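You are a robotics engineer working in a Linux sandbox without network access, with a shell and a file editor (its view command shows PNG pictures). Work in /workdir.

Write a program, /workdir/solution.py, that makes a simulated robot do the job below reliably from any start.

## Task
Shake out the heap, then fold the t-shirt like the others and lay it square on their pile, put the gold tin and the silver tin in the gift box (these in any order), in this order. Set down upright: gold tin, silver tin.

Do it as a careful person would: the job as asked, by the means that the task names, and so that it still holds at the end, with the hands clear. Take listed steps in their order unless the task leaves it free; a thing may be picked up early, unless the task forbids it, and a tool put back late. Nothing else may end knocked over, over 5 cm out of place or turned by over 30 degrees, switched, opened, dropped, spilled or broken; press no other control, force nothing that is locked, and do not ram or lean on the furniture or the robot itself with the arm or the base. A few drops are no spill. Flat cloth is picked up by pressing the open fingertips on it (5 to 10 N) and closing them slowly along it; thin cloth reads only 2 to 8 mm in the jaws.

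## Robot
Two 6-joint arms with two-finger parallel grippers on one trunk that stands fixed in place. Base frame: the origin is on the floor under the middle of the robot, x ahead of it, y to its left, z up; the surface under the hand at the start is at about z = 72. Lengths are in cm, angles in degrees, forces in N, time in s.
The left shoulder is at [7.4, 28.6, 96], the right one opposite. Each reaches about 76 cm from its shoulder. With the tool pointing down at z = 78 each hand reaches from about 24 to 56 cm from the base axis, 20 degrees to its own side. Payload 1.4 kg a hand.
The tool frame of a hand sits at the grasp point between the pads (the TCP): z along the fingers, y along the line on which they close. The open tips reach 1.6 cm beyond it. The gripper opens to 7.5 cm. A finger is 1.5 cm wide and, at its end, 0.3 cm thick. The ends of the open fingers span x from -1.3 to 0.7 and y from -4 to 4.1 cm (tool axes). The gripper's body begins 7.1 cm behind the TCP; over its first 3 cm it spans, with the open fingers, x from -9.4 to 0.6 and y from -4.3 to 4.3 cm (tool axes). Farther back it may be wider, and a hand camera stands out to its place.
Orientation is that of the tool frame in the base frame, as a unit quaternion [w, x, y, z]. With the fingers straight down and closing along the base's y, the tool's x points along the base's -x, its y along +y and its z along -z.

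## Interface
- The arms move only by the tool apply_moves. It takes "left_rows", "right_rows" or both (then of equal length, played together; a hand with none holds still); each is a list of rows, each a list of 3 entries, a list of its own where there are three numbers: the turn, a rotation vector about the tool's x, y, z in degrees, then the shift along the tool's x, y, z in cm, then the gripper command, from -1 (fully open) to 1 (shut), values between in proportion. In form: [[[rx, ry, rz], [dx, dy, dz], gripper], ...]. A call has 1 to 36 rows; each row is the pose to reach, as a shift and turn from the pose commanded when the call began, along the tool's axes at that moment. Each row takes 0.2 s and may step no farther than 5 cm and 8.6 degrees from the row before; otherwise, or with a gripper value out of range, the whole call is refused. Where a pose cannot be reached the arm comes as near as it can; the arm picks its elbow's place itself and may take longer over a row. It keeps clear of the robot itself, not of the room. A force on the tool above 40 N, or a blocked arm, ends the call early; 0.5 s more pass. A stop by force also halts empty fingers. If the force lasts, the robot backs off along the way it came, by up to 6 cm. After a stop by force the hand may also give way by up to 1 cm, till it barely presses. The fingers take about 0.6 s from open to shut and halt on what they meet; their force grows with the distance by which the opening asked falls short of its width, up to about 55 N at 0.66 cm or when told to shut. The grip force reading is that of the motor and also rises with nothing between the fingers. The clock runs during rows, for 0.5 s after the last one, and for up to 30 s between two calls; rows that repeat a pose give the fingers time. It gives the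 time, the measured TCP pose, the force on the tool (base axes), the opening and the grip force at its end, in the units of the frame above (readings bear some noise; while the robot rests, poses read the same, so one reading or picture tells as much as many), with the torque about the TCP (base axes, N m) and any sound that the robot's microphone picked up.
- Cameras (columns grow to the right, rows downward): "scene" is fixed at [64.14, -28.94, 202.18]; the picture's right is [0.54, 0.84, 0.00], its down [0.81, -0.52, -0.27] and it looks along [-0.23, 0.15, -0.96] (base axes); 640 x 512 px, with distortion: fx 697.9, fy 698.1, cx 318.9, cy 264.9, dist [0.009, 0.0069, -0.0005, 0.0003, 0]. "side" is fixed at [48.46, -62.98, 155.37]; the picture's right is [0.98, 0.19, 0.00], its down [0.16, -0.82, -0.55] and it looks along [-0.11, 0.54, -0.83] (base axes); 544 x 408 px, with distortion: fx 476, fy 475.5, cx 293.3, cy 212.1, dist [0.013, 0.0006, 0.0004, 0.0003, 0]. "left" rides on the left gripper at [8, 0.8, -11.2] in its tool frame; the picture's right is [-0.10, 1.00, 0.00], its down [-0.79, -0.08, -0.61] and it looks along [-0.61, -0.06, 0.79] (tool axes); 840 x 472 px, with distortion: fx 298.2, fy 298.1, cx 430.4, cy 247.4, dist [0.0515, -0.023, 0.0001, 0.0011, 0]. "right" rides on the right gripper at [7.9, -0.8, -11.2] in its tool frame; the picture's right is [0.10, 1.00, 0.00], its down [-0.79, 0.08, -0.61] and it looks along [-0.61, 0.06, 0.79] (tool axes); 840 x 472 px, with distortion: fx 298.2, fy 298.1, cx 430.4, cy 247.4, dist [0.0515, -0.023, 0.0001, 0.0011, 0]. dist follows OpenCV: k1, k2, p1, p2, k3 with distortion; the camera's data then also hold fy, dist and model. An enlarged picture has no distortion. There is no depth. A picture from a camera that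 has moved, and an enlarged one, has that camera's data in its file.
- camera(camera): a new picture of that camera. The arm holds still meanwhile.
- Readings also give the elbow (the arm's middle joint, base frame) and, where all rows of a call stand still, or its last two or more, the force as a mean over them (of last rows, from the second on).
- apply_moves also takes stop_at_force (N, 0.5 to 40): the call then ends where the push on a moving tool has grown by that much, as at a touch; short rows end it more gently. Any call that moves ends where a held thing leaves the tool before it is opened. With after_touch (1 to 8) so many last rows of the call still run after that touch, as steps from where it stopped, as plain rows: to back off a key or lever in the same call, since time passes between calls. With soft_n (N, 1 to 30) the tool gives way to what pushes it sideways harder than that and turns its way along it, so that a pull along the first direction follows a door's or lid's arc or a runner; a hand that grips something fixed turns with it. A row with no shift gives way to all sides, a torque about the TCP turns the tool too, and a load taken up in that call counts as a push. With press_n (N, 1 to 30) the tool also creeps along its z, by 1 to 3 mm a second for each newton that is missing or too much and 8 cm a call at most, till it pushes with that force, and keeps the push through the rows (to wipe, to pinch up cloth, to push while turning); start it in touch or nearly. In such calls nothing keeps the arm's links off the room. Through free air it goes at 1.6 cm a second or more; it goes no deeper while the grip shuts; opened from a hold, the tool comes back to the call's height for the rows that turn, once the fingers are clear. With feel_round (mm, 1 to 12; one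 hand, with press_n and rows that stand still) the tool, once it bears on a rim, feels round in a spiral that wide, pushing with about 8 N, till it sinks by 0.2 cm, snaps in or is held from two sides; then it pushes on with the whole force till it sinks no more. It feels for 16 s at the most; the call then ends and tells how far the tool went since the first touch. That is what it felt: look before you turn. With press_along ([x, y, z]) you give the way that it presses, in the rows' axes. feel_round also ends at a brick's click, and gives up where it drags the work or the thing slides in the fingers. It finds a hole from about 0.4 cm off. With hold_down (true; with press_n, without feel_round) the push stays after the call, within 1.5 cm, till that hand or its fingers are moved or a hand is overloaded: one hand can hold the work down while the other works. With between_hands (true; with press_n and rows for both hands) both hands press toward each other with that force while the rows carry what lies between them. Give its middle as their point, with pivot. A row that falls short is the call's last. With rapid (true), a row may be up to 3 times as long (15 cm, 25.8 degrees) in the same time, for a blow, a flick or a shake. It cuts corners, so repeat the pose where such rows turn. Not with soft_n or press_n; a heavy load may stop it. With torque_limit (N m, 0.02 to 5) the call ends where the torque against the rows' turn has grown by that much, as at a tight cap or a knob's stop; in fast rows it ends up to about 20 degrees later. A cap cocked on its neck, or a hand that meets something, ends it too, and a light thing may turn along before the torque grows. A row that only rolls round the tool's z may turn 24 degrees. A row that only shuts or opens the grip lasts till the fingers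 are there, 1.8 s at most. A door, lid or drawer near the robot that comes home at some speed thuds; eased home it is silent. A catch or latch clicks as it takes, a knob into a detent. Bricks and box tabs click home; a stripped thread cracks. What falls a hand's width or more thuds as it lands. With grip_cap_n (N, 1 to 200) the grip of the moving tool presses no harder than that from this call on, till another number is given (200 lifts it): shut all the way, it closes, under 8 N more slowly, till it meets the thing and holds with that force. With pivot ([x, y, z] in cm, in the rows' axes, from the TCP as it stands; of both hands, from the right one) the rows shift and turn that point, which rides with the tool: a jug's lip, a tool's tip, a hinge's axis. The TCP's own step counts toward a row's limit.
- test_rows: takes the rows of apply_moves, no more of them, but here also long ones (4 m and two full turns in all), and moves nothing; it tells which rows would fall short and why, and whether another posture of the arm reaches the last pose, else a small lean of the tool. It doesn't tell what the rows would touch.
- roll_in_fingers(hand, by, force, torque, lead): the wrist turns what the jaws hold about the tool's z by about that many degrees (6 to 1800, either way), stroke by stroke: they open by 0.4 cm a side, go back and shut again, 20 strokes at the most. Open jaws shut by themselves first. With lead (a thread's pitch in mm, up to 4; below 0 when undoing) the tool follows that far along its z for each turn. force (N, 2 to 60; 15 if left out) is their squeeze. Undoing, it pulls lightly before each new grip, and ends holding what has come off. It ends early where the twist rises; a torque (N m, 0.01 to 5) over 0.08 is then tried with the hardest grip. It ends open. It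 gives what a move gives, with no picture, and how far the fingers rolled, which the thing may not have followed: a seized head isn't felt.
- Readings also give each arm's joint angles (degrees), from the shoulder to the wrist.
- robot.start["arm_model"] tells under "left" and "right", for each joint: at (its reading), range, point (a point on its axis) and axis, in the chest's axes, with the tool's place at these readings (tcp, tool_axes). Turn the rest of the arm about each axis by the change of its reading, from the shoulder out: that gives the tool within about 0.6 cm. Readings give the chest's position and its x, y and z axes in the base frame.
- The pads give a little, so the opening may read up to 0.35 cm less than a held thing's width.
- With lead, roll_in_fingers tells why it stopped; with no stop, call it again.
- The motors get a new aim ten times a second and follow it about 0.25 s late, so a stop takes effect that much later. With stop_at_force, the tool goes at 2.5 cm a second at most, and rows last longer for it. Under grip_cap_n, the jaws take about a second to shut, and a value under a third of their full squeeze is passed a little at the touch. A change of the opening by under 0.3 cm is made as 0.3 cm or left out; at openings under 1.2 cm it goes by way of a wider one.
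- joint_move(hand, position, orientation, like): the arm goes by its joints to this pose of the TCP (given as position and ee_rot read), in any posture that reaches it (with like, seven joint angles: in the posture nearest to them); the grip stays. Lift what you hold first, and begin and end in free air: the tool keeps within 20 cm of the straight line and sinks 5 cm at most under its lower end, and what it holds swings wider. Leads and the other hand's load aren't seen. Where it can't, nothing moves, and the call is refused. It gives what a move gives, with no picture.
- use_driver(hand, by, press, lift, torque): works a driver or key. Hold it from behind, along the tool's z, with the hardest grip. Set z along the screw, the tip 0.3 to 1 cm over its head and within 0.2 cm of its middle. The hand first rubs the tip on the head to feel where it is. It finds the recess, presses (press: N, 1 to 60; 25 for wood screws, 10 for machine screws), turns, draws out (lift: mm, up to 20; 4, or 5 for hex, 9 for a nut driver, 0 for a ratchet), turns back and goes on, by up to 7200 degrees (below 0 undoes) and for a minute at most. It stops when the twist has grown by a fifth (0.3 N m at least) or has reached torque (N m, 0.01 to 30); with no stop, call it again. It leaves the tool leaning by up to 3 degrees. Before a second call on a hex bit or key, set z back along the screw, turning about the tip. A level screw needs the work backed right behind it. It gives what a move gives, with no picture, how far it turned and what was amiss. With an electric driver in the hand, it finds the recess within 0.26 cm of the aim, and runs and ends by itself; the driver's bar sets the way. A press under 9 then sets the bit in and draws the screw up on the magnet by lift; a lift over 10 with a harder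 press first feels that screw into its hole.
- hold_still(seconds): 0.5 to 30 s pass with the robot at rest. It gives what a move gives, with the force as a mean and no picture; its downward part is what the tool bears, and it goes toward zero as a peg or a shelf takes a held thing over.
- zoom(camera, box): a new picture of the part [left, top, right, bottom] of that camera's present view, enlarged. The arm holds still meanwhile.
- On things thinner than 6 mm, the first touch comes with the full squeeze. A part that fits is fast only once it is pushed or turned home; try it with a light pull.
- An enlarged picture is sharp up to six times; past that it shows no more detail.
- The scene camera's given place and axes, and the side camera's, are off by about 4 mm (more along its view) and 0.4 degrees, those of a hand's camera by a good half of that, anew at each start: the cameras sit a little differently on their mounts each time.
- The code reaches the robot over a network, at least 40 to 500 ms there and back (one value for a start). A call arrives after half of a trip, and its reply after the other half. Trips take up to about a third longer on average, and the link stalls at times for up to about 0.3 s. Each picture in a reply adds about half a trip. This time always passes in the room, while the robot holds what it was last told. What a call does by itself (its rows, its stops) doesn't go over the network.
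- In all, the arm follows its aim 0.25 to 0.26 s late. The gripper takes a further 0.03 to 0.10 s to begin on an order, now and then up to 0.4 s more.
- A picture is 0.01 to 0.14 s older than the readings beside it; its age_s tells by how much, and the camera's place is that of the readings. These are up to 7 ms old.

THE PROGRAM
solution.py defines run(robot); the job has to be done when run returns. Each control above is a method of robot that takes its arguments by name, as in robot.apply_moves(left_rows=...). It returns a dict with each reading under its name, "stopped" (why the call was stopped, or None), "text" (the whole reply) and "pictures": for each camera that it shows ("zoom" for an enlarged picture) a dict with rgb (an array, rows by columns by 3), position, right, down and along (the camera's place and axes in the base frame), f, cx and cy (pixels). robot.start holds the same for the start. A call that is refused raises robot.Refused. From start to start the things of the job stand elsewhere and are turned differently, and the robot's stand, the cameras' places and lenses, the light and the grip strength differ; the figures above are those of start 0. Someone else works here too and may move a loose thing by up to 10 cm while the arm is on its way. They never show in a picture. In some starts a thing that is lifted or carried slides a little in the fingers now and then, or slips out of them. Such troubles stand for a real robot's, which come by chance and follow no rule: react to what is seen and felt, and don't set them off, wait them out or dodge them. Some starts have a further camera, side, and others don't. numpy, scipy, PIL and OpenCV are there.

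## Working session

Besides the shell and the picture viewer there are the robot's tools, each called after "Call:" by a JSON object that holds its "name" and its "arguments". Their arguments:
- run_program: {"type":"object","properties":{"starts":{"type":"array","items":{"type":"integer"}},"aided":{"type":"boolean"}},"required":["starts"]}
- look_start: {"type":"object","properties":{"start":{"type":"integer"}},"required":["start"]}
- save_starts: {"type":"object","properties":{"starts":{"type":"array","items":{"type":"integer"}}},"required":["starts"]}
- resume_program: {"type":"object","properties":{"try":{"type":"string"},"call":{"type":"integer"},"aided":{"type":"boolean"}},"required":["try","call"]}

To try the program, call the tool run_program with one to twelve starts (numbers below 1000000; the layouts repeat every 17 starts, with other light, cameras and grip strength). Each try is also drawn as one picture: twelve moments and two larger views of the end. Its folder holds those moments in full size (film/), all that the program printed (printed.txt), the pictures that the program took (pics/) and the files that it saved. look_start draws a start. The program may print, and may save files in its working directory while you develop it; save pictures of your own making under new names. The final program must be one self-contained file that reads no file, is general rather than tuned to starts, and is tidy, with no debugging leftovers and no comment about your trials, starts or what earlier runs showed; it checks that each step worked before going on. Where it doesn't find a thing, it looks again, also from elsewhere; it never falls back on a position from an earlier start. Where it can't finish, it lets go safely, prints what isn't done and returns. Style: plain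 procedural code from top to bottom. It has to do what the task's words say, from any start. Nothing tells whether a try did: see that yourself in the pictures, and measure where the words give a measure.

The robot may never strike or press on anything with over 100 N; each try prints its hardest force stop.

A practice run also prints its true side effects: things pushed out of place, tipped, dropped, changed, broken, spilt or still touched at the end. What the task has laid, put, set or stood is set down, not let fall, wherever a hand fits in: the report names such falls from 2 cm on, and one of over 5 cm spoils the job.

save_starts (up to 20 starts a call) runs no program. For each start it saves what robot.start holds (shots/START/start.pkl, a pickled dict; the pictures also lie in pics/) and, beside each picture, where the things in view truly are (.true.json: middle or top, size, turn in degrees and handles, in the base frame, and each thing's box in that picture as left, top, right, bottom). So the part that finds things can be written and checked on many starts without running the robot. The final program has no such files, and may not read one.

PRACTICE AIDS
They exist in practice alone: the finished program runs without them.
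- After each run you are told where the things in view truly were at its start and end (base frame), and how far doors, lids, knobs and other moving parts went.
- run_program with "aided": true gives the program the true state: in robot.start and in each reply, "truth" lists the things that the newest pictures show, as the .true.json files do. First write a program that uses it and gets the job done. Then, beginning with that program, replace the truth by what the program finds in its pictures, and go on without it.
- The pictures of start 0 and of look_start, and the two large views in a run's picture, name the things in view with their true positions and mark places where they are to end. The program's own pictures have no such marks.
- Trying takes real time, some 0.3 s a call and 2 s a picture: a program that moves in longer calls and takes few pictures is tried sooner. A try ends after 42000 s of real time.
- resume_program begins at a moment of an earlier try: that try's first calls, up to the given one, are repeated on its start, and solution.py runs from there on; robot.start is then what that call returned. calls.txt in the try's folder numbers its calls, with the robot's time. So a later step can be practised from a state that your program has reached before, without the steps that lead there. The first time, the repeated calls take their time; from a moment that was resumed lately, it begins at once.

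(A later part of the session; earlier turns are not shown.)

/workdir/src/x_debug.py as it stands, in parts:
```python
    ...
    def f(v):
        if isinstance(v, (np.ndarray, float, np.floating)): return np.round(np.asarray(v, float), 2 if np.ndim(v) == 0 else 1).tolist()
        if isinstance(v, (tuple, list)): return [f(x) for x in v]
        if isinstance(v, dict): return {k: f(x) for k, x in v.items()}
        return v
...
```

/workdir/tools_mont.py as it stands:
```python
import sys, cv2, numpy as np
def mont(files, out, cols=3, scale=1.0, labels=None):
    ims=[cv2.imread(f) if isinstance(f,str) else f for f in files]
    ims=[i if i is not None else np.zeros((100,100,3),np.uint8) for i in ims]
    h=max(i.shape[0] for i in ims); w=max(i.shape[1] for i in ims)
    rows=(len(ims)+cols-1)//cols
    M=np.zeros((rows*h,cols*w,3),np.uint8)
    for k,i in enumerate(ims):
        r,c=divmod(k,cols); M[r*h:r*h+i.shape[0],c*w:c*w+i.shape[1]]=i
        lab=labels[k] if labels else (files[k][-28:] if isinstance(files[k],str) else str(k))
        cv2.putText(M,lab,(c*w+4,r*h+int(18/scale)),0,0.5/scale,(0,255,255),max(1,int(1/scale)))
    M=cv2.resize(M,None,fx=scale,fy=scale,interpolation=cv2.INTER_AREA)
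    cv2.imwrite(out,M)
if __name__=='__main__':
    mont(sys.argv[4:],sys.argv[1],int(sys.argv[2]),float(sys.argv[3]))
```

```bash
cd /workdir && ls old && cat old/c_cloth.py && cat old/b2_fit.py
```

```text
b2_fit.py
b_vision.py
c_cloth.py
dev.py
e10.py
e11.py
e12.py
e13.py
e14.py
e15.py
e16.py
e17.py
e18.py
e19.py
e20.py
e21.py
e22.py
e23.py
e5.py
e6.py
e7.py
e8.py
e9.py


place = {}
def parked(hand, opening=None):
    return at(hand, (28, 40, 100) if hand == 'left' else (22, -54, 100), opening=opening)
def here(hand, by=(0, 0, 0), opening=None):
    return shifted([*position(hand), *aimed[hand][BEARING:]], by, opening)
def pinch_pose(hand, spot, bearing=None, roll=0):
    pose = at(hand, (*spot, TABLE + 2), bearing, 0, roll)
    pose[:3] = np.array([*spot, TABLE + 0.3]) - 1.6 * rotation(pose)[:, 2]
    return pose
def pinch(robot, poses, width=3.5, force=6):
    move(robot, {h: shifted(p, (0, 0, 9), width) for h, p in poses.items()},
         {h: shifted(p, (0, 0, 4), width) for h, p in poses.items()})
    pressed = {h: shifted(pressing(h, p, force), opening=width) for h, p in poses.items()}
    move(robot, {h: shifted(p, opening=width) for h, p in poses.items()}, pressed, pressed,
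         {**{h: shifted(p, opening=1.4) for h, p in pressed.items()}, 'rows': 3},
         {h: shifted(p, opening=0) for h, p in pressed.items()},
         {h: shifted(p, (0, 0, 2), 0) for h, p in poses.items()}, step=2.5)
    return all(gap(h) > 0.08 for h in poses)
def shake(robot, hands, times=2):
    play(robot, {h: [shifted(aimed[h], (0, 0, -10)), aimed[h]] * times for h in hands}, rapid=True)
def let_go(robot, hands, park=True):
    move(robot, {h: here(h, (0, 0, 0.3), 3) for h in hands})
    move(robot, {h: here(h, (0, 0, 10)) for h in hands}, *([{h: parked(h) for h in hands}] * park))
def see(robot, name):
    view = top_view(snap(robot, 'scene'), TABLE + 0.6)
    mask = morph(teal(view), cv2.MORPH_CLOSE, 0.75) & (MAP_X > place['edge'] - 1) & (MAP_Y > -54)
    found = patches(mask, 20)
    mask = found[0] if found else mask
    dump(name, view, [mask])
    return view, mask
def tip_spot(mask, score, radius=3.0):
    points = MAP[mask]
    tip = points[np.argmax(score(points))]
    return points[np.linalg.norm(points - tip, axis=1) < radius].mean(0), tip
def tension():
    return reading['right_ft_force'][1] - reading['left_ft_force'][1]
def pair(x, z, width, middle, tilt=0, bearing=12):
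    return {h: at(h, (x, middle + SIDE[h] * width / 2, z), -SIDE[h] * bearing, tilt) for h in HANDS}
def stretch(robot, width, z, middle, x=46):
    move(robot, {h: here(h, (0, 0, 6)) for h in HANDS}, pair(x, z, width - 2, middle))
    for k in range(7):
        width = position('left')[1] - position('right')[1]
        if tension() > 6: break
        move(robot, pair(x, z, width + 3, middle))
    log('stretched', width, tension())
    shake(robot, HANDS)
    return width
def which(p):
    c = np.array(shirt_truth()['own_corners']); d = np.linalg.norm(c[:, :2] - p[:2], axis=1)
    return int(d.argmin()), round(float(d.min()), 1)
def apart(): return float(np.linalg.norm(position('left') - position('right')))
def on_shirt(fit, u, v): return turned((u, v), fit['angle']) + fit['origin']
def inside_edge(mask, start, direction, inset):
    line = start + np.arange(-6, 8, 0.25)[:, None] * direction
    return line[np.nonzero(sample(mask, line))[0].max()] - inset * direction
def facing_pose(hand, point, yaw, opening=None):
    """Jaws closing across yaw; the fingers lean outward as far as the reach asks."""
    bearing = outward(hand, point)
    return at(hand, point, bearing, 0, np.clip(wrap(yaw - bearing), -102, 102), opening)
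def abreast(centre, z, width, angle=0, jaws=0):
    return {h: facing_pose(h, (*(np.asarray(centre) + SIDE[h] * width / 2 * unit(angle + 90)), z), angle - SIDE[h] * jaws) for h in HANDS}
def scoop_pose(hand, spot, yaw, least=0):
    """Both fingertips on the table, the jaws closing level across yaw."""
    for tilt in sorted(range(-10, 43, 2), key=lambda t: abs(t - least)):
        pose = np.array([0, 0, 0, yaw, tilt, 0, np.nan])
        pose[:3] = np.array([*spot, TABLE + 0.3]) - 1.6 * rotation(pose)[:, 2]
        if joint_margin(hand, pose) > 4:
            if tilt == 0:
                pose[BEARING] = outward(hand, spot); pose[ROLL] = wrap(yaw - pose[BEARING])
            return pose
    raise Failed('out of reach %s %s' % (hand, spot))
def go(robot, *legs, **options):
    if not move(robot, *legs, **options): raise Failed('move cut short')
def edge_seen(robot, hand, spot, normal):
    """How far beyond the spot the cloth ends along the normal, by the hand's camera."""
    view = top_view(snap(robot, hand), TABLE + 0.4)
    cloth = teal(view); bare = (view.min(2) > 0.25) & ~cloth
    out = unit(normal); steps = np.arange(-4, 4.01, 0.25); found = []
    for aside in np.arange(-1.5, 1.6, 0.5):
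        line = spot + aside * unit(normal + 90) + steps[:, None] * out
        c, b = sample(cloth, line), sample(bare, line)
        ends = [k for k in range(1, len(steps) - 3) if c[k - 1] and c[k] and not c[k + 1:k + 4].any() and b[k + 1:k + 4].any()]
        if ends: found.append(steps[ends[-1]] + 0.125)
    log('edge', hand, np.array(found))
    dump('edge' + hand, view, [cloth], [spot], (spot[0] - 10, spot[0] + 10, spot[1] - 10, spot[1] + 10))
    return float(np.median(found)) if len(found) >= 2 else 0.0
def scoop(robot, edges, yaws, bite=2.0, width=4.0, force=6):
    """edges: hand -> (point on the edge, outward normal)"""
    def poses(extra): return {h: scoop_pose(h, p + (extra[h] + width / 2 - bite[h]) * unit(n), yaws[h]) for h, (p, n) in edges.items()}
    bite = bite if isinstance(bite, dict) else {h: bite for h in edges}
    first = poses({h: 0 for h in edges})
    move(robot, {h: shifted(p, (0, 0, 9), 7) for h, p in first.items()}, {h: shifted(p, (0, 0, 4), 7) for h, p in first.items()})
    final = poses({h: edge_seen(robot, h, *e) for h, e in edges.items()})
    move(robot, {h: shifted(p, (0, 0, 2), width) for h, p in final.items()})
    pressed = {h: shifted(pressing(h, p, force), opening=width) for h, p in final.items()}
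    move(robot, {h: shifted(p, opening=width) for h, p in final.items()}, pressed, pressed,
         {**{h: shifted(p, opening=1.4) for h, p in pressed.items()}, 'rows': 3},
         {h: shifted(p, opening=0) for h, p in pressed.items()},
         {h: shifted(p, (0, 0, 2), 0) for h, p in final.items()}, step=2.5)
    return all(gap(h) > 0.08 for h in edges)


# The flat shirt: across from its middle line, and down from the collar.
HALF_OUTLINE = [(0, 0.9), (3.3, 0.7), (5.1, 0), (6, 1.2), (14, 4.6), (26, 11.6), (21, 20.9), (17.3, 20.5), (17.3, 48)]
OUTLINE = np.array(HALF_OUTLINE + [(-u, v) for u, v in HALF_OUTLINE[:0:-1]])


def along_outline(corners, step):
    """Evenly spaced points of a closed outline and the direction in which each faces outward."""
    closed = np.vstack([corners, corners[:1]]).astype(float)
    run = np.concatenate([[0], np.cumsum(np.linalg.norm(np.diff(closed, axis=0), axis=1))])
    stations = np.arange(0, run[-1], step)
    points, before, after = (np.stack([np.interp((stations + d) % run[-1], run, c) for c in closed.T], 1)
                             for d in (0, -0.8, 0.8))
    sense = np.sign(np.sum(closed[:-1, 0] * closed[1:, 1] - closed[1:, 0] * closed[:-1, 1]))
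    ahead = after - before
    return points, np.degrees(np.arctan2(-sense * ahead[:, 0], sense * ahead[:, 1]))


def sample(image, points):
    index = np.round((np.asarray(points) - MAP[0, 0]) * PIXELS).astype(int)
    return image[np.clip(index[..., 0], 0, image.shape[0] - 1), np.clip(index[..., 1], 0, image.shape[1] - 1)]


def outline_of(mask):
    outline = max(cv2.findContours(mask.astype(np.uint8), cv2.RETR_EXTERNAL, cv2.CHAIN_APPROX_NONE)[0], key=len)
    return MAP[outline[:, 0, 1], outline[:, 0, 0]]


def turned(points, degrees):
    c, s = unit(degrees)
    return np.asarray(points, float) @ np.array([[c, s], [-s, c]])


def directions(degrees):
    return np.stack([np.cos(np.radians(degrees)), np.sin(np.radians(degrees))], -1)


def arm_shadow(picture, z):
    """The part of the map that the arms hide from this camera."""
    shadow = np.zeros(MAP_X.shape, np.uint8)
    eye = np.array(picture['position'])
    for hand in HANDS:
        axes = rotation(aimed[hand])
        wrist = position(hand) - 4.4 * axes[:, 0] - 16.6 * axes[:, 2]
        chain = [(6, 30 * SIDE[hand], 96), reading[hand + '_elbow'], wrist + (0, 0, 5), wrist]
        for point in np.vstack([np.linspace(a, b, 10) for a, b in zip(chain, chain[1:])]):
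            scale = (eye[2] - z) / max(eye[2] - point[2], 10)
            row, column = (eye[:2] + (point[:2] - eye[:2]) * scale - MAP[0, 0]) * PIXELS
            cv2.circle(shadow, (int(column), int(row)), int(5.5 * scale * PIXELS), 1, -1)
    return shadow > 0


def fit_shirt(cloth, bare, flat_from, angles=range(0, 360, 5)):
    """Lays the flat outline on the part of the cloth beyond x = flat_from."""
    edge, facing = along_outline(outline_of(cloth), 0.7)
    trusted = (sample(bare, edge + 1.2 * directions(facing)) | sample(bare, edge + 2.2 * directions(facing)))
    trusted &= edge[:, 0] > flat_from
    edge, facing = edge[trusted], facing[trusted]
    if len(edge) < 20:
        return None
    model, model_facing = along_outline(OUTLINE, 0.7)
    grid = np.stack(np.meshgrid(np.arange(-26, 27), np.arange(0, 49)), -1).reshape(-1, 2)
    inside = grid[[cv2.pointPolygonTest(np.float32(OUTLINE), (float(u), float(v)), True) > 0.8 for u, v in grid]]
    differences = facing[:, None] - model_facing

    def judged(angle, origin):
        for reach in (2.5, 2, 1.5, 1.2, 1.2):
            placed = turned(model, angle) + origin
            distances = np.linalg.norm(edge[:, None] - placed, axis=2) + 99 * (abs(wrap(differences - angle)) > 35)
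            nearest, distance = distances.argmin(1), distances.min(1)
            near = distance < reach
            normal, offset = directions(model_facing[nearest[near]] + angle), edge[near] - placed[nearest[near]]
            pivot = edge.mean(0)
            lever = placed[nearest[near]] - pivot
            rows = np.column_stack([normal, lever[:, 0] * normal[:, 1] - lever[:, 1] * normal[:, 0]])
            change = np.linalg.solve(rows.T @ rows + np.diag([1, 1, 100]), rows.T @ np.sum(normal * offset, 1))
            angle += math.degrees(change[2])
            origin = pivot + turned(origin - pivot, math.degrees(change[2])) + change[:2]
        body = turned(inside, angle) + origin
        missing = np.sum(sample(bare, body) & (body[:, 0] > flat_from))
        matched = 0.7 * np.sum(np.exp(-0.5 * (distance / 1.2) ** 2))
        return {'angle': angle, 'origin': origin, 'score': matched - 0.15 * missing, 'missing': missing,
                'share': np.mean(distance < 1.6), 'seen': model[nearest[distance < 1.6]]}

    guesses = []
    for angle in angles:
        i, j = np.nonzero(abs(wrap(differences - angle)) < 20)
        votes = edge[i] - turned(model[j], angle) + (60, 150)
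        tally = np.histogram2d(*votes.T, bins=(200, 260), range=((0, 200), (0, 260)))[0]
        tally = cv2.GaussianBlur(tally.astype(np.float32), (0, 0), 1.2)
        best = np.unravel_index(tally.argmax(), tally.shape)
        guesses.append((tally.max(), angle, np.array(best) - (59.5, 149.5)))
    peaks = [g for k, g in enumerate(guesses) if g[0] >= max(guesses[k - 1][0], guesses[(k + 1) % len(guesses)][0])]
    return max((judged(*g[1:]) for g in sorted(peaks, key=lambda g: -g[0])[:8]), key=lambda fit: fit['score'])
```

```bash
cd /workdir && for f in e5 e9 e17 e21 e23 e14; do echo "#### $f"; cat old/$f.py; done; cat coll.py
```

```text
#### e5


place = {}
def parked(hand, opening=None):
    return at(hand, (28, 40, 100) if hand == 'left' else (20, -56, 100), opening=opening)
def pinch_pose(hand, spot, bearing=None, tilt=0):
    pose = at(hand, (*spot, TABLE + 2), bearing, tilt)
    pose[:3] = np.array([*spot, TABLE + 0.3]) - 1.6 * rotation(pose)[:, 2]
    return pose
def pinch(robot, spots, width=4.0):
    tilt = max(pinch_pose(h, s)[TILT] for h, s in spots.items())
    poses = {h: pinch_pose(h, s, None, tilt) for h, s in spots.items()}
    move(robot, {h: shifted(p, (0, 0, 8), width) for h, p in poses.items()})
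    move(robot, {h: shifted(p, (0, 0, 0.5), width) for h, p in poses.items()}, step=3)
    openings = [width] * 4 + list(np.linspace(width, 0, 7)[1:]) + [0, 0]
    play(robot, {h: [shifted(aimed[h], opening=o) for o in openings] for h in poses}, press_n=6,
         press_along=[math.sin(math.radians(tilt)), 0, math.cos(math.radians(tilt))])
    for h in poses: aimed[h][:3] = position(h)
    return all(gap(h) > 0.08 for h in poses)
def shake(robot, hands, times=2):
    play(robot, {h: [shifted(aimed[h], (0, 0, -10)), aimed[h]] * times for h in hands}, rapid=True)
def let_go(robot, hands):
    move(robot, {**{h: shifted(aimed[h], opening=3.5) for h in hands}, 'rows': 2}, {h: shifted(aimed[h], (0, 0, 10), 3.5) for h in hands}, {h: parked(h) for h in hands}, loaded=True)
def see(robot, name):
    view = top_view(snap(robot, 'scene'), TABLE + 1)
    mask = morph(teal(view), cv2.MORPH_CLOSE, 0.75) & (MAP_X > place['edge'] - 1) & (MAP_Y > -54)
    found = patches(mask, 20)
    return view, found[0] if found else mask
def tip_spot(mask, score, radius=3.5):
    points = MAP[mask]
    tip = points[np.argmax(score(points))]
    return points[np.linalg.norm(points - tip, axis=1) < radius].mean(0), tip
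def tension():
    return reading['right_ft_force'][1] - reading['left_ft_force'][1]
def pair(x, z, width, middle, tilt=0, bearing=12):
    return {h: at(h, (x, middle + SIDE[h] * width / 2, z), -SIDE[h] * bearing, tilt) for h in HANDS}
def stretch(robot, width, z, middle):
    move(robot, {h: shifted(aimed[h], (0, 0, 6)) for h in HANDS}, pair(44, z, width - 5, middle))
    width -= 2
    for k in range(8):
        move(robot, pair(44, z, width, middle), loaded=True)
        if tension() > 8: break
        width += 2
    width = position('left')[1] - position('right')[1]
    log('stretched', width, tension())
    move(robot, pair(44, z, width, middle), loaded=True)
    shake(robot, HANDS)
    return width
def lay(robot, width, depth, middle, x0, x1):
    move(robot, pair(x0, TABLE + depth + 2, width, middle), loaded=True)
    move(robot, pair(x0, TABLE + depth, width, middle), pair(x1, TABLE + 4, width, middle), step=4, loaded=True)
def which(p):
    c = np.array(shirt_truth()['own_corners']); d = np.linalg.norm(c[:, :2] - p[:2], axis=1)
    return int(d.argmin()), round(float(d.min()), 1)

def run(robot):
    robot = Spy(robot); reading.update(robot.start)
    for h in HANDS: take_measured_pose(h)
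    move(robot, {h: parked(h) for h in HANDS}); snap(robot, 'scene'); snap(robot, 'side')
    tray = TRUTH['gift tray']; bx, by = TRUTH['barcode reader']['centre'][:2]; edge = place['edge'] = bx - 11
    axis = tray['yaw'] + 90; rim = np.array(tray['centre'][:2]) - 13.3 * unit(axis)
    goal = np.array([bx + 12, by - 4]); tilt = at('left', (*goal, 74.5), 0, 0, -85)[TILT]
    def rim_pose(xy, axis, z, opening): return np.array([*xy, z, axis, tilt, -90 if axis > -5 else 90, opening])
    best = max((-90, 90), key=lambda r: min(joint_margin('left', [*rim, 74.5, axis, tilt, r]), joint_margin('left', [*goal, 74.5, 0, tilt, r])))
    def rim_pose(xy, axis, z, opening): return np.array([*xy, z, axis, tilt, best, opening])
    move(robot, {'left': rim_pose(rim, axis, 86, 3)}); move(robot, {'left': rim_pose(rim, axis, 77, 3)})
    move(robot, {'left': rim_pose(rim, axis, 71, 3)}, stop_at_force=5)
    z = position('left')[2]
    move(robot, {'left': shifted(aimed['left'], (0, 0, 0.1))}, {'left': shifted(aimed['left'], (0, 0, 0.1), 0), 'rows': 4})
    move(robot, {'left': rim_pose((goal[0], rim[1] + 6), 0, z + 0.6, 0)}, {'left': rim_pose(goal, 0, z + 0.6, 0)}, step=2, turn=4)
    let_go(robot, ['left'])
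    view, mask = see(robot, 'heap'); dump('heap', view)
    log('tray', TRUTH['gift tray']['centre'], TRUTH['gift tray']['yaw'], 'wanted', goal + [13.3, 0])
    middle = min(0, by - 38)
    c = shirt_truth()['centre'][:2]
    move(robot, {'right': at('right', (*c, 90), opening=4)})
    move(robot, {'right': at('right', (*c, 77.5), opening=4)}, step=3)
    move(robot, {'right': shifted(aimed['right'], opening=0), 'rows': 4})
    hand = 'right'; xl = max(42, edge + 13)
    for k in range(5):
        y0, y1 = min(middle + 24, 12), middle - 33
        move(robot, {hand: shifted(aimed[hand], (0, 0, 10))}, {hand: at(hand, (xl, min(y0, aimed[hand][Y] * .5 + y0 * .5), 131))})
        shake(robot, [hand])
        if gap(hand) < 0.08: print('lost'); return
        move(robot, {hand: at(hand, (xl, y0, 126))}, {hand: at(hand, (xl, y1, TABLE + 5))})
        view, mask = see(robot, 'strip')
        spot, tip = tip_spot(mask, lambda p: p[:, 1])
        length = float(np.linalg.norm(tip - position(hand)[:2]))
        dump('strip', view, [mask], [spot]); log('strip', k, 'length', length, 'held', which(position(hand)), 'tip', which(tip))
        if k >= 1 and length > 50 or k == 3:
            if pinch(robot, {'left': spot}): break
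            log('missed'); let_go(robot, ['left']); continue
        move(robot, {hand: shifted(aimed[hand], opening=4), 'rows': 2}, {hand: shifted(aimed[hand], (0, 0, 9), 4)})
        if not pinch(robot, {hand: spot}): log('missed')
    width = stretch(robot, np.linalg.norm(position('left') - position('right')), TABLE + 44, middle)
    snap(robot, 'side'); snap(robot, 'scene')
    ends = [which(position(h)) for h in HANDS]; log('ends', ends)
    outward_lay = START % 2 == 0
    if outward_lay: lay(robot, width, 36, middle, edge + 3, min(edge + 40, 66))
    else: lay(robot, width, 36, middle, 66, edge + 3)
    held = {h: position(h)[:2] for h in HANDS}
    let_go(robot, HANDS)
    view, mask = see(robot, 'diag'); snap(robot, 'side')
    sgn = -1 if outward_lay else 1
    apex, tip = tip_spot(mask, lambda p: sgn * p[:, 0])
    near = min(HANDS, key=lambda h: np.linalg.norm(held[h] - tip))
    corner = tip_spot(mask, lambda p: SIDE[near] * p[:, 1] - 0.7 * sgn * p[:, 0])[0]
    dump('diag', view, [mask], [apex, corner]); log('apex', which(tip), 'corner', which(corner))
    spots = {near: corner, OTHER[near]: apex}
    if pinch_pose(OTHER[near], apex)[TILT] > 44 or joint_margin(OTHER[near], pinch_pose(OTHER[near], apex)) < 0 or (corner[1] - apex[1]) * SIDE[near] < 5:
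        far = OTHER[near]; spots = {near: apex, far: tip_spot(mask, lambda p: SIDE[far] * p[:, 1] - 0.7 * sgn * p[:, 0])[0]}; log('other pair')
    if not pinch(robot, spots): print('missed pair'); return
    width = stretch(robot, np.linalg.norm(position('left') - position('right')), TABLE + 54, middle)
    snap(robot, 'side'); snap(robot, 'scene')
    ends2 = [which(position(h)) for h in HANDS]; log('ends', ends2)
    lay(robot, width, 44, middle, 6 + math.sqrt(69 ** 2 - (30 - middle - width / 2) ** 2), edge + 1)
    let_go(robot, HANDS)
    view, mask = see(robot, 'side'); snap(robot, 'side'); dump('side', view, [mask])
    print(ends, ends2, 'open', shirt_truth().get('lies_open'), 't', reading['time'])
#### e9


def apart(): return float(np.linalg.norm(position('left') - position('right')))
def run(robot):
    robot = Spy(robot); reading.update(robot.start); place['edge'] = 33
    aimed['left'] = np.array([34, 7.7, 76, -12, 0, 0, 0.]); aimed['right'] = np.array([34, -45.7, 76, 12, 0, 0, 0.])
    move(robot, pair(29, 86, 51, -17), pair(38, 80, 48, -17), pair(39, 76, 48, -17))
    let_go(robot, HANDS)
    view, mask = see(robot, 'sleeves')
    spots = {h: tip_spot(mask, lambda p: p[:, 0] + 0.6 * SIDE[h] * p[:, 1], 4)[0] for h in HANDS}
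    log('spots', *spots.values())
    if not pinch(robot, {h: pinch_pose(h, s) for h, s in spots.items()}, 3): return
    middle = -17; width = apart() + 1
    move(robot, {h: here(h, (0, 0, 10)) for h in HANDS}, pair(54, 124, width, middle))
    log('tension', tension(), apart())
    shake(robot, HANDS)
    snap(robot, 'side')
    move(robot, pair(62, 121, width, middle), {**pair(62, 121, width, middle), 'rows': 2}, pair(28, 90, width, middle), step=4)
    see(robot, 'hemheld'); snap(robot, 'side')
    move(robot, pair(28, 96, width, middle))
    view, mask = see(robot, 'hemheld2')
    move(robot, {'right': at('right', (38, middle - width / 2 + 2, 79), 12)})
    let_go(robot, ['right'])
    view, mask = see(robot, 'top'); snap(robot, 'side')
    neck = shirt_truth()['neck']
    band = mask & (np.abs(MAP_Y - neck[1] - 11) < 1)
    spot = np.array([MAP_X[band].max() - 1.7, neck[1] + 11]); log('spot', spot)
    if not pinch(robot, {'right': pinch_pose('right', spot)}, 3): return
    width = 41
    move(robot, {h: here(h, (0, 0, 10)) for h in HANDS}, pair(48, 122, width - 2, middle))
    move(robot, pair(50, 122, width, middle)); log('tension', tension(), apart())
    shake(robot, HANDS)
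    snap(robot, 'side')
    move(robot, pair(62, 118, width, middle), {**pair(62, 118, width, middle), 'rows': 2}, pair(30, 84, width, middle), step=4)
    see(robot, 'side'); snap(robot, 'side')
    print(shirt_truth().get('lies_open'))
#### e17


def run(robot):
    robot = Spy(robot); reading.update(robot.start); place['edge'] = 33
    aimed['left'] = np.array([28, -1.2, 90, -12, 0, 0, 0.]); aimed['right'] = np.array([28, -32.8, 90, 12, 0, 0, 0.])
    m = -17; width = 34
    move(robot, abreast((39, m), 93, width), step=3)
    log('tension', tension(), apart()); snap(robot, 'side')
    move(robot, abreast((54, m), 83, width), abreast((60, m), 76, width - 1.5), step=3)
    move(robot, abreast((60, m), 75, width - 2))
    let_go(robot, HANDS)
    view, mask = see(robot, 'half'); snap(robot, 'side')
    near = np.percentile(MAP_X[mask], 0.5)
    band = mask & (abs(MAP_X - near - 2.5) < 0.5)
    spots = {'left': (near + 1.8, MAP_Y[band].max() - 0.9), 'right': (near + 1.8, MAP_Y[band].min() + 0.9)}
    log('spots', spots)
    if not pinch(robot, {h: scoop_pose(h, s, 0) for h, s in spots.items()}, 4): return
    width = apart() + 3; phi = 25; F = np.array([59.5, -14]); d = unit(phi)
    move(robot, abreast((44, m), 90, width - 2), abreast((44, m), 103, width), step=4)
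    log('tension', tension(), apart()); snap(robot, 'side')
    move(robot, abreast(F - 23 * d, 100, width, phi), {**abreast(F - 23 * d, 100, width, phi), 'rows': 2})
    snap(robot, 'side')
    move(robot, abreast(F - 23 * d, 97, width, phi), abreast(F - 3 * d, 77.5, width - 1, phi), abreast(F, 75.5, width - 3, phi), step=3)
    let_go(robot, HANDS)
    view, mask = see(robot, 'flipped'); snap(robot, 'side')
#### e21


def run(robot):
    robot = Spy(robot); reading.update(robot.start); place['edge'] = 33
    aimed['left'] = np.array([40.4, -1.2, 75.9, -42, 0, -48, 0]); aimed['right'] = np.array([39.6, -32, 75.9, -3, 0, 93, 0])
    m = -17
    width = 33.5; phi = 20; F = np.array([60.5, -13]); d = unit(phi); n = unit(phi + 90)
    def hold(c, z, w, a=phi): return abreast(c, z, w, a, 90)
    go(robot, hold((42, m), 90, width - 2, 0), hold((38, m), 101, width, 0), hold((29, m), 101, width, 0), hold((29, m), 90, width, 0), step=3.5)
    log('tension', tension(), apart()); snap(robot, 'side')
    go(robot, hold((40, m), 86, width, 0), hold((50, m + 1), 79, width, 10), hold(F - 2 * d, 74.5, width - 1), hold(F, 74.2, width - 3), step=2.5)
    let_go(robot, HANDS)
    view, mask = see(robot, 'flipped'); snap(robot, 'side')
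    neck = np.array(shirt_truth()['neck'][:2])
    end = inside_edge(mask, neck + 10.75 * n + 22 * d, d, 0); spot = inside_edge(mask, neck + 10.75 * n + 2 * d, -d, 3)
    log('spots', end, spot)
    if not pinch(robot, {'right': scoop_pose('right', spot, phi)}, 7, 8): return
    if not scoop(robot, {'left': (end, phi)}, {'left': phi - 90}, 3, 5): return
    for h in HANDS: snap(robot, h)
    width = apart() + 2.5; c = (end + spot) / 2
    def ridge(c, z, w, a=0): return {'left': abreast(c, z, w, a)['left'], 'right': abreast(c, z, w, a, 90)['right']}
    go(robot, ridge(c, 84, width - 2, phi - 90), ridge((46, -12), 100, width, -30), ridge((44, -12), 115, width), step=3)
    log('tension', tension(), apart()); snap(robot, 'side')
    far = 60; w = 23
    go(robot, ridge((far - 19, -12), 72 + w + 18, width), ridge((far, -12), 72 + w, width), step=2.5)
    snap(robot, 'side')
    go(robot, ridge((far - 14, -12), 82, width - 0.5), ridge((far - 20, -12), 76, width - 1.5), ridge((far - 22, -12), 74.8, width - 2.5), step=2.5)
    let_go(robot, HANDS)
    view, mask = see(robot, 'packet'); snap(robot, 'side')
#### e23


def run(robot):
    robot = Spy(robot); reading.update(robot.start); place['edge'] = 33
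    for h in HANDS: aimed[h] = parked(h, 3)
    phi = 20; d = unit(phi); n = unit(phi + 90)
    view, mask = see(robot, 'flipped')
    neck = np.array(shirt_truth()['neck'][:2])
    end = inside_edge(mask, neck + 10.75 * n + 22 * d, d, 0); spot = inside_edge(mask, neck + 10.75 * n + 2 * d, -d, 2.5)
    log('spots', end, spot)
    if not scoop(robot, {'left': (end, phi)}, {'left': phi - 90}, 3, 5): return
    if not pinch(robot, {'right': scoop_pose('right', spot, phi, 22)}, 7, 8): return
    for h in HANDS: snap(robot, h)
    width = apart() + 2.5; c = (end + spot) / 2
    def ridge(c, z, w, a=0):
        P = abreast(c, z, w, a); P['right'] = at('right', P['right'][:3], a + 90 - 25 * (a > -40), 22, 25 * (a > -40)); return P
    def ridge(c, z, w, a=0):
        P = abreast(c, z, w, a); b = outward('right', P['right'][:2]); b += 0.4 * (a + 90 - b)
        P['right'] = at('right', P['right'][:3], b, 22, a + 90 - b); return P
    go(robot, {h: here(h, (0, 0, 8)) for h in HANDS}, ridge((46, -10), 100, width, -30), ridge((44, -12), 115, width), step=3)
    log('tension', tension(), apart()); snap(robot, 'side')
    far = 60; w = 22
    go(robot, ridge((far - 19, -12), 72 + w + 18, width), ridge((far, -12), 72 + w, width), step=2.5)
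    snap(robot, 'side')
    go(robot, ridge((far - 13, -12), 82, width - 0.5), ridge((far - 18, -12), 76, width - 1.5), ridge((far - 20, -12), 74.8, width - 2.5), step=2.5)
    let_go(robot, HANDS)
    view, mask = see(robot, 'packet'); snap(robot, 'side')
#### e14


PILES = {1: (45.2, -72.7, 1), 9: (41.8, -69.1, -21), 3: (41.5, -69, -8), 2: (46, -60, -21), 14: (44.1, -73, -7), 15: (48.2, -73.9, -2)}
def run(robot):
    robot = Spy(robot); reading.update(robot.start)
    for h in HANDS: take_measured_pose(h)
    *c, yaw = PILES[START]; c = np.array(c); f, l = unit(yaw), unit(yaw + 90)
    def tell():
        snap(robot, 'right')
        log('PILE', [(k[-7:], t['centre'][:2], t['yaw']) for k, t in TRUTH.items() if k.startswith('folded') or 'board' in k])
    def look(d=26):
        b = outward('right', c)
        move(robot, {'right': here('right', (0, 0, 10))}, {'right': at('right', (*(c - d * unit(b)), 104), b, 12, 0, 7.5)})
        tell()
    look(); log(TRUTH['t-shirt board'])
    if START == 9:
        p = at('right', (0, 0, 80), yaw - 60, 35); p[TILT] = 35; p[OPENING] = 0
        p[:3] = np.array([*(c + 16 * l - 2 * f), 72.1]) - 1.6 * rotation(p)[:, 2]
        move(robot, {'right': shifted(p, (0, 0, 12))}, {'right': shifted(p, (0, 0, 2))})
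        q = shifted(pressing('right', p, 2), opening=0)
        move(robot, {'right': q}, step=1)
        for k in range(3):
            q = shifted(q, (*(-4 * l), 0))
            play(robot, plan([{'right': q}], 1, 7))
            tell()
    else:
        force = {1: 8, 3: 14, 14: 20}[START]
        p = at('right', (*(c - 14.2 * f + 8 * l), 74.2), yaw - 90, 0, 0, 0)
        move(robot, {'right': shifted(p, (0, 0, 12))}, {'right': shifted(p, (0, 0, 2))})
        q = shifted(pressing('right', p, force), opening=0)
        move(robot, {'right': p}, {'right': q}, step=1)
        tell()
        for k in range(3):
            q = shifted(q, (*(5 * l - f), 0)); q[TILT] -= 4
            play(robot, plan([{'right': q}], 1, 7))
            tell()
    move(robot, {'right': here('right', (0, 0, 6))})
    look()
_Q=np.array([[-7.1,-4.1,-6.9,1.3],[10.1,4.1,-10.9,2.4],[-6,4.2,-2.9,1.7],[-2.3,-3.6,-9.7,1.1],[-6.1,1.8,-17.5,5.5],[0,0,-2,1.5],[8,-1,-11,2.5],[-5,0,-9,4.3]])
def _spheres(hand,pose):
    (swing,sh,el,wr,_,_),_=posture(hand,pose); a=unit(-SIDE[hand]*math.degrees(swing)); R=rotation(pose)
    j=np.cumsum([(2,96),UPPER_ARM*np.array([math.sin(sh),math.cos(sh)]),FOREARM*np.array([math.sin(sh+el-.24),math.cos(sh+el-.24)])],0)
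    J=np.array([[*(np.array((6,30*SIDE[hand]))+a*r),z] for r,z in j]); p=pose[:3]
    pts=[J[1]+(J[2]-J[1])*t for t in (0,.25,.5,.75,1)]+[p-4.4*R[:,0]-16.6*R[:,2]]+[p+R@(x,SIDE[hand]*y,z) for x,y,z,_ in _Q]
    return np.array(pts),np.array([3.3]*4+[6.5,4.9]+list(_Q[:,3]))
def clearance(l,r):
    (a,ra),(b,rb)=_spheres('left',l),_spheres('right',r)
    return (np.linalg.norm(a[:,None]-b,axis=2)-ra[:,None]-rb).min()
```

```bash
cd /workdir && ls runs | tr '\n' ' '; echo; ls runs/013_start11 runs/021_start11 runs/026_start11 runs/028_start11 runs/008_start1; grep -h stretched runs/008_*/log.txt | tr '\n' ';'; echo; grep -B7 -m1 stretched runs/008_start3/log.txt | cut -c1-200; cat dry.py; cat runs/028_start11/log.txt | cut -c1-220
```

```text
003_start3 004_start3 005_start11 005_start12 005_start4 005_start8 006_start1 006_start15 006_start2 006_start3 007_start1 007_start10 007_start14 007_start15 007_start20 007_start22 007_start23 007_start3 007_start32 007_start5 007_start6 007_start9 008_start1 008_start10 008_start11 008_start12 008_start14 008_start15 008_start3 008_start6 008_start8 008_start9 009_start11 010_start3 011_start11 012_start11 013_start11 014_start11 015_start11 016_start11 017_start14 017_start3 017_start9 018_start1 018_start14 018_start3 018_start9 019_start11 020_start11 021_start11 022_start11 023_start11 024_start11 025_start11 026_start11 027_start3 028_start11 030_start1 030_start11 030_start16 030_start6 031_start1 031_start11 031_start16 031_start2 031_start9 032_start9 
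runs/008_start1:
calls.txt
film.png
log.txt
printed.txt
solution.py
v_010_heap.png
v_017_strip.png
v_025_strip.png
v_046_diag.png

runs/013_start11:
calls.txt
film.png
log.txt
printed.txt
solution.py
v_004_sleeves.png
v_011_hemheld.png
v_014_hemheld2.png
v_018_top.png

runs/021_start11:
calls.txt
film.png
log.txt
printed.txt
solution.py
v_007_half.png
v_018_flipped.png

runs/026_start11:
calls.txt
film.png
log.txt
printed.txt
solution.py
v_006_flipped.png
v_011_edgeleft.png

runs/028_start11:
calls.txt
film.png
log.txt
printed.txt
solution.py
v_001_flipped.png
v_003_edgeleft.png
v_017_packet.png
stretched 57.15 10.3;stretched 49.76 9.0;stretched 55.2 7.5;stretched 55.28 9.0;stretched 53.36 8.8;stretched 53.05 9.1;stretched 49.0 9.6;stretched 51.31 8.4;stretched 50.34 10.2;stretched 56.54 9.3;stretched 35.23 9.9;stretched 47.18 7.8;stretched 39.12 11.0;stretched 57.3 7.1;
45 stretch t=108.7 real 1528 n 10  l [44.0, 16.5, 116.0] b-12 t38 err[-1.0, 0.7, -2.3] 1deg F[0.6, -0.4, -1.8] w0.32 | r [44.0, -24.5, 116.0] b12 t36 err[-0.1, -0.1, -0.3] 1deg F[-1.3, 0.1, -2.1] w0.3
46 stretch t=109.6 real 1542 n 1  l [44.0, 18.0, 116.0] b-12 t38 err[-1.0, 0.7, -2.1] 1deg F[1.3, -1.1, 0.5] w0.32 | r [44.0, -26.0, 116.0] b12 t36 err[0.0, 0.4, -0.4] 0deg F[0.8, -0.1, 0.9] w0.31
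47 stretch t=110.5 real 1555 n 1  l [44.0, 19.0, 116.0] b-12 t38 err[-1.1, 0.6, -2.3] 1deg F[2.1, -1.0, 1.6] w0.32 | r [44.0, -27.0, 116.0] b12 t36 err[0.0, 0.6, -0.8] 1deg F[1.4, 1.5, 1.8] w0.31
48 stretch t=111.5 real 1569 n 1  l [44.0, 20.0, 116.0] b-12 t38 err[-1.1, 0.3, -2.4] 2deg F[1.4, -1.6, 1.1] w0.32 | r [44.0, -28.0, 116.0] b12 t36 err[0.1, 0.9, -0.7] 1deg F[0.8, 3.2, -0.7] w0.31
49 stretch t=112.4 real 1582 n 1  l [44.0, 21.0, 116.0] b-12 t36 err[-1.4, -0.1, -2.0] 3deg F[-2.7, -2.7, -2.8] w0.32 | r [44.0, -29.0, 116.0] b12 t36 err[0.2, 1.4, -0.7] 2deg F[1.2, 2.5, 0.2] w0.31
50 stretch t=113.3 real 1597 n 1  l [44.0, 22.0, 116.0] b-12 t36 err[-1.3, -0.6, -2.1] 4deg F[0.3, -2.8, -0.6] w0.32 | r [44.0, -30.0, 116.0] b12 t38 err[-0.0, 1.9, -0.7] 4deg F[1.1, 3.9, 1.9] w0.31
51 stretch t=114.2 real 1611 n 1  l [44.0, 23.0, 116.0] b-12 t36 err[-1.2, -1.2, -2.1] 5deg F[1.2, -5.3, 0.3] w0.34 | r [44.0, -31.0, 116.0] b12 t38 err[-0.0, 2.5, -0.7] 5deg F[0.8, 4.9, 0.0] w0.31
stretched 50.34 10.2
"""dry run: a fake robot that only checks rows and reach"""
import sys,os,pickle,json,runpy,numpy as np
from kin import *
st=int(sys.argv[1]); os.makedirs(f'tmp/dry_start{st}',exist_ok=True)
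S=pickle.load(open(f'shots/{st%17}/start.pkl','rb'))
S['truth']=[t for c in S['pictures'] for t in json.load(open(f'shots/{st%17}/pics/000_{c}.true.json'))['things']]
class Robot:
    class Refused(Exception): pass
    def __init__(s):
        s.start=S; s.t=0; s.n=0; s.P={h:(np.array(S[h+'_position']),quat2R(S[h+'_ee_rot'])) for h in('left','right')}
    def reply(s):
        r=dict(S); r['time']=s.t; r['stopped']=None; r['text']=''
        for h,(p,R) in s.P.items():
            q=Rot.from_matrix(R).as_quat(); r[h+'_position']=p.round(2).tolist(); r[h+'_ee_rot']=[q[3],*q[:3]]; r[h+'_grip_width']=0.3
        r['right_ft_force']=[0,9,0]
        return r
    def apply_moves(s,rapid=False,**k):
        s.n+=1
        for h in('left','right'):
            rows=k.get(h+'_rows')
            if not rows: continue
            assert len(rows)<=36
            a=(np.zeros(3),Rot.identity()); f=3 if rapid else 1; p,R=s.P[h]; bad=[]
            for rv,d,g in rows:
                b=(np.array(d),Rot.from_rotvec(rv,degrees=True))
                assert np.linalg.norm(b[0]-a[0])<=5*f and np.degrees((a[1].inv()*b[1]).magnitude())<=8.6*f and -1<=g<=1,(h,a[0],b[0],g,np.degrees((a[1].inv()*b[1]).magnitude()))
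                a=b
                if margin(h,p+R@a[0],R@a[1].as_matrix())<0: bad.append(np.round(p+R@a[0]).tolist())
            if bad: print('call',s.n,'unreachable',h,len(bad),bad[0],bad[-1])
            s.P[h]=(p+R@a[0],R@a[1].as_matrix()); n=len(rows)
        s.t+=.2*n+.8
        return s.reply()
    def camera(s,camera): s.t+=.4; s.n+=1; return {'pictures':{camera:S['pictures'][camera]}}
    def zoom(s,camera,box): s.n+=1; return {'pictures':{'zoom':S['pictures'][camera]}}
src=os.path.abspath('solution.py'); os.chdir(f'tmp/dry_start{st}')
R=Robot()
if len(sys.argv)>2:
    for h,v in zip(('left','right'),json.loads(sys.argv[2])):
        G=runpy.run_path(src); p=G['facing_pose'](h,v[:3],v[3]); R.P[h]=(p[:3],G['rotation'](p))
    R.start=R.reply()
try: runpy.run_path(src)['run'](R)
except ValueError as e: print('ValueError',e)
print('time',R.t)
1 see camera scene [[46, -35, 72], [38, -2, 72], [40, 2, 72], [52, -34, 72]] neck [39.6, -19.6, 72.2] open 0.5
spots [59.4, -0.9] [40.9, -7.7]
2 scoop t=212.5 real 4 n 15  l [58.6, -0.2, 77.6] b-70 t36 err[-0.1, 0.9, 0.0] 1deg F[-0.2, 0.5, 0.3] w6.97
3 edge_seen<scoop camera left
edge left [-0.9, -0.6, -0.6, -0.6, -0.6, -0.4, -0.6]
4 scoop t=213.6 real 10 n 1  l [58.0, -0.4, 75.6] b-70 t36 err[0.2, -0.2, 0.2] 1deg F[2.2, -0.7, -0.9] w4.99
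5 scoop t=221.8 real 145 n 11  l [58.0, -0.4, 75.6] b-70 t36 err[-0.2, -0.6, -0.1] 2deg F[-2.8, 1.4, 1.0] w0.47
6 pinch t=225.3 real 194 n 14  r [40.3, -7.9, 77.8] b20 t22 err[0.4, 0.2, 1.2] 1deg F[0.5, 0.1, 0.3] w7.02
7 pinch t=230.8 real 271 n 12  r [40.3, -7.9, 75.8] b20 t22 err[-0.5, -0.7, -1.5] 1deg F[0.5, 0.6, -0.9] w0.47
8  camera left
9  camera right
10 go t=235.2 real 332 n 16  l [44.0, -0.9, 115.0] b-39 t50 err[0.3, -1.0, -1.1] 2deg F[0.2, -1.1, -0.5] w0.47 | r [44.0, -23.1, 115.0] b42 t40 err[-0.2, 0.9, 0.5] 2deg F[0.5, 1.0, -0.4] w0.44
tension 2.1 20.37
11  camera side
12 go t=238.6 real 391 n 13  l [60.0, -0.9, 94.0] b-30 t46 err[-1.4, -0.3, 1.0] 2deg F[-1.7, -0.3, 0.3] w0.47 | r [60.0, -23.1, 94.0] b40 t26 err[-0.0, 1.0, 0.5] 3deg F[-3.3, 1.2, -0.7] w0.44
13  camera side
14 go t=242.1 real 455 n 13  l [40.0, -2.1, 74.8] b-43 t0 err[1.7, 0.2, 0.4] 3deg F[-0.9, -0.6, 0.7] w0.47 | r [40.0, -21.9, 74.8] b44 t22 err[1.2, -0.0, 0.5] 4deg F[0.1, 2.5, 0.8] w0.44
15 let_go t=243.0 real 469 n 1  l [41.7, -2.0, 75.5] b-43 t0 err[-0.4, 1.0, -0.4] 1deg F[0.5, -1.0, -0.6] w2.99 | r [41.2, -21.9, 75.6] b44 t22 err[-0.5, -0.7, -0.5] 1deg F[0.1, 0.2, 0.1] w3.04
16 let_go t=248.0 real 486 n 22  l [28.0, 40.0, 100.0] b24 t6 err[-0.1, -0.1, -0.1] 1deg F[1.4, -0.1, 0.1] w2.99 | r [22.0, -54.0, 100.0] b-56 t8 err[-0.2, -0.3, -0.3] 1deg F[-0.9, 1.6, -1.9] w3.04
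17 see camera scene [[50, -25, 72], [44, -17, 72], [47, -11, 72], [46, -19, 73]] neck [47.7, -25.6, 72.2] open 0.31
18  camera side
```

```bash
cd /workdir && python3 -c "
from tools_mont import mont
import glob
fs=['runs/013_start11/v_004_sleeves.png','runs/013_start11/v_011_hemheld.png','runs/021_start11/v_007_half.png','runs/028_start11/v_001_flipped.png','runs/028_start11/v_017_packet.png']+sorted(glob.glob('runs/008_*/v_*diag.png'))+sorted(glob.glob('runs/008_*/v_*side.png'))
mont(fs,'tmp/m.png',5,0.75,[f[5:-4] for f in fs]); print(len(fs))"; cat old/e6.py | head -30; grep -n "" runs/021_start11/log.txt | cut -c1-200 | head -12; cat runs/026_start11/log.txt | cut -c1-200 | head -9
```

```text
19


def run(robot):
    robot = Spy(robot); reading.update(robot.start); place['edge'] = 33
    aimed['left'] = np.array([34, 7.7, 76, -12, 0, 0, 0.]); aimed['right'] = np.array([34, -45.7, 76, 12, 0, 0, 0.])
    let_go(robot, ['right'])
    view, mask = see(robot, 'sleeves')
    spot = tip_spot(mask, lambda p: p[:, 0] + p[:, 1])[0]; log(spot, which(spot))
    if not pinch(robot, {'right': pinch_pose('right', spot)}): return
    middle = -20
    width = stretch(robot, 35, 128, middle)
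    snap(robot, 'side'); snap(robot, 'scene')
    move(robot, pair(70, 120, width, middle))
    move(robot, pair(70, 118, width, middle), pair(36, 79, width, middle), step=4)
    move(robot, pair(35, 75.5, width, middle))
    let_go(robot, HANDS)
    see(robot, 'side'); snap(robot, 'side')
    print(shirt_truth().get('lies_open'))
1:1  t=165.4 real 11 n 4  l [39.0, 0.0, 93.0] b-25 t4 err[-0.6, -0.6, -0.2] 2deg F[-1.9, -0.5, -0.9] w0.26 | r [39.0, -34.0, 93.0] b-4 t0 err[-0.4, 0.6, -0.3] 2deg F[-1.4, 1.5, -0.7] w0.29
2:tension 2.0 32.84
3:2  camera side
4:3  t=168.5 real 32 n 11  l [60.0, -0.8, 76.0] b-18 t34 err[-0.4, 0.2, 0.3] 2deg F[-2.7, 0.0, -0.5] w0.26 | r [60.0, -33.2, 76.0] b-2 t16 err[-0.1, 0.1, 0.7] 2deg F[-0.5, 0.6, -0.5] w0.29
5:4  t=169.3 real 40 n 1  l [60.0, -1.0, 75.0] b-18 t34 err[0.4, 0.1, 0.7] 2deg F[-3.6, 0.9, 0.8] w0.26 | r [60.0, -33.0, 75.0] b-2 t16 err[0.4, -0.1, 0.4] 2deg F[0.7, 1.2, -0.6] w0.29
6:5 let_go t=170.2 real 47 n 1  l [60.4, -0.9, 76.0] b-18 t34 err[0.3, 0.8, -0.5] 1deg F[-1.1, 0.2, 0.2] w2.94 | r [60.4, -33.1, 75.7] b-2 t16 err[0.0, -0.3, -0.3] 1deg F[-0.9, 1.0, 0.0] w2.99
7:6 let_go t=173.9 real 58 n 15  l [28.0, 40.0, 100.0] b24 t0 err[-0.4, 0.1, -0.3] 2deg F[0.0, 0.0, -1.5] w2.94 | r [22.0, -54.0, 100.0] b-56 t0 err[-0.2, -0.9, -1.1] 1deg F[0.6, -0.8, 0.6] w2.99
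8:7 see camera scene [[62, -34, 72], [62, 0, 73], [58, 3, 74], [49, -36, 72]] neck [63.7, -17.3, 72.2] open 0.48
9:8  camera side
10:spots {'left': (np.float64(41.55), np.float64(0.09999999999999998)), 'right': (np.float64(41.55), np.float64(-33.35))}
11:9 pinch t=177.4 real 62 n 12  l [41.6, 0.1, 77.9] b-24 t0 err[0.4, 0.4, 0.3] 1deg F[-2.8, 2.9, 0.9] w3.85 | r [41.6, -33.4, 77.9] b-3 t0 err[0.2, 0.1, 1.0] 1deg F[0.2, 0.4, 0.7] w3.90
12:10 pinch t=185.8 real 145 n 10  l [41.6, 0.1, 75.9] b-24 t0 err[-0.3, -0.2, -1.0] 1deg F[0.5, -0.3, 0.2] w0.21 | r [41.6, -33.4, 75.9] b-3 t0 err[-0.6, 0.6, -1.1] 2deg F[0.4, 0.1, 0.0] w0.29
1 go t=197.6 real 48 n 16  l [29.0, -0.2, 90.0] b-53 t0 err[-0.1, -1.3, 1.4] 1deg F[-0.4, 0.4, -0.3] w0.31 | r [29.0, -33.8, 90.0] b-9 t0 err[0.3, 0.2, 0.8] 1deg F[0.3, -0.1, 0.2] w0.44
tension -0.5 32.05
2  camera side
3 go t=202.2 real 116 n 18  l [55.3, 1.3, 74.2] b-30 t24 err[0.3, 0.1, 0.6] 1deg F[2.7, -2.0, 3.4] w0.29 | r [65.7, -27.3, 74.2] b3 t20 err[-0.1, -0.3, 0.5] 1deg F[-2.8, -1.0, 1.0] w0.42
4 let_go t=203.1 real 129 n 1  l [55.6, 1.4, 75.1] b-30 t24 err[0.4, 0.3, -0.2] 2deg F[-2.6, 1.5, 3.3] w2.99 | r [65.6, -27.6, 75.0] b3 t20 err[0.2, 0.0, -0.2] 1deg F[-0.6, 0.0, -0.5] w3.02
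5 let_go t=208.6 real 151 n 24  l [28.0, 40.0, 100.0] b24 t6 err[-0.6, -0.1, -0.5] 2deg F[0.7, -0.6, -0.8] w2.99 | r [22.0, -54.0, 100.0] b-56 t8 err[-0.2, 0.0, -1.1] 1deg F[-0.1, 1.8, -1.3] w3.02
6 see camera scene [[46, -35, 72], [38, -2, 72], [40, 2, 72], [52, -34, 72]] neck [39.6, -19.6, 72.2] open 0.5
7  camera side
spots [59.4, -0.9] [41.3, -7.5]
```

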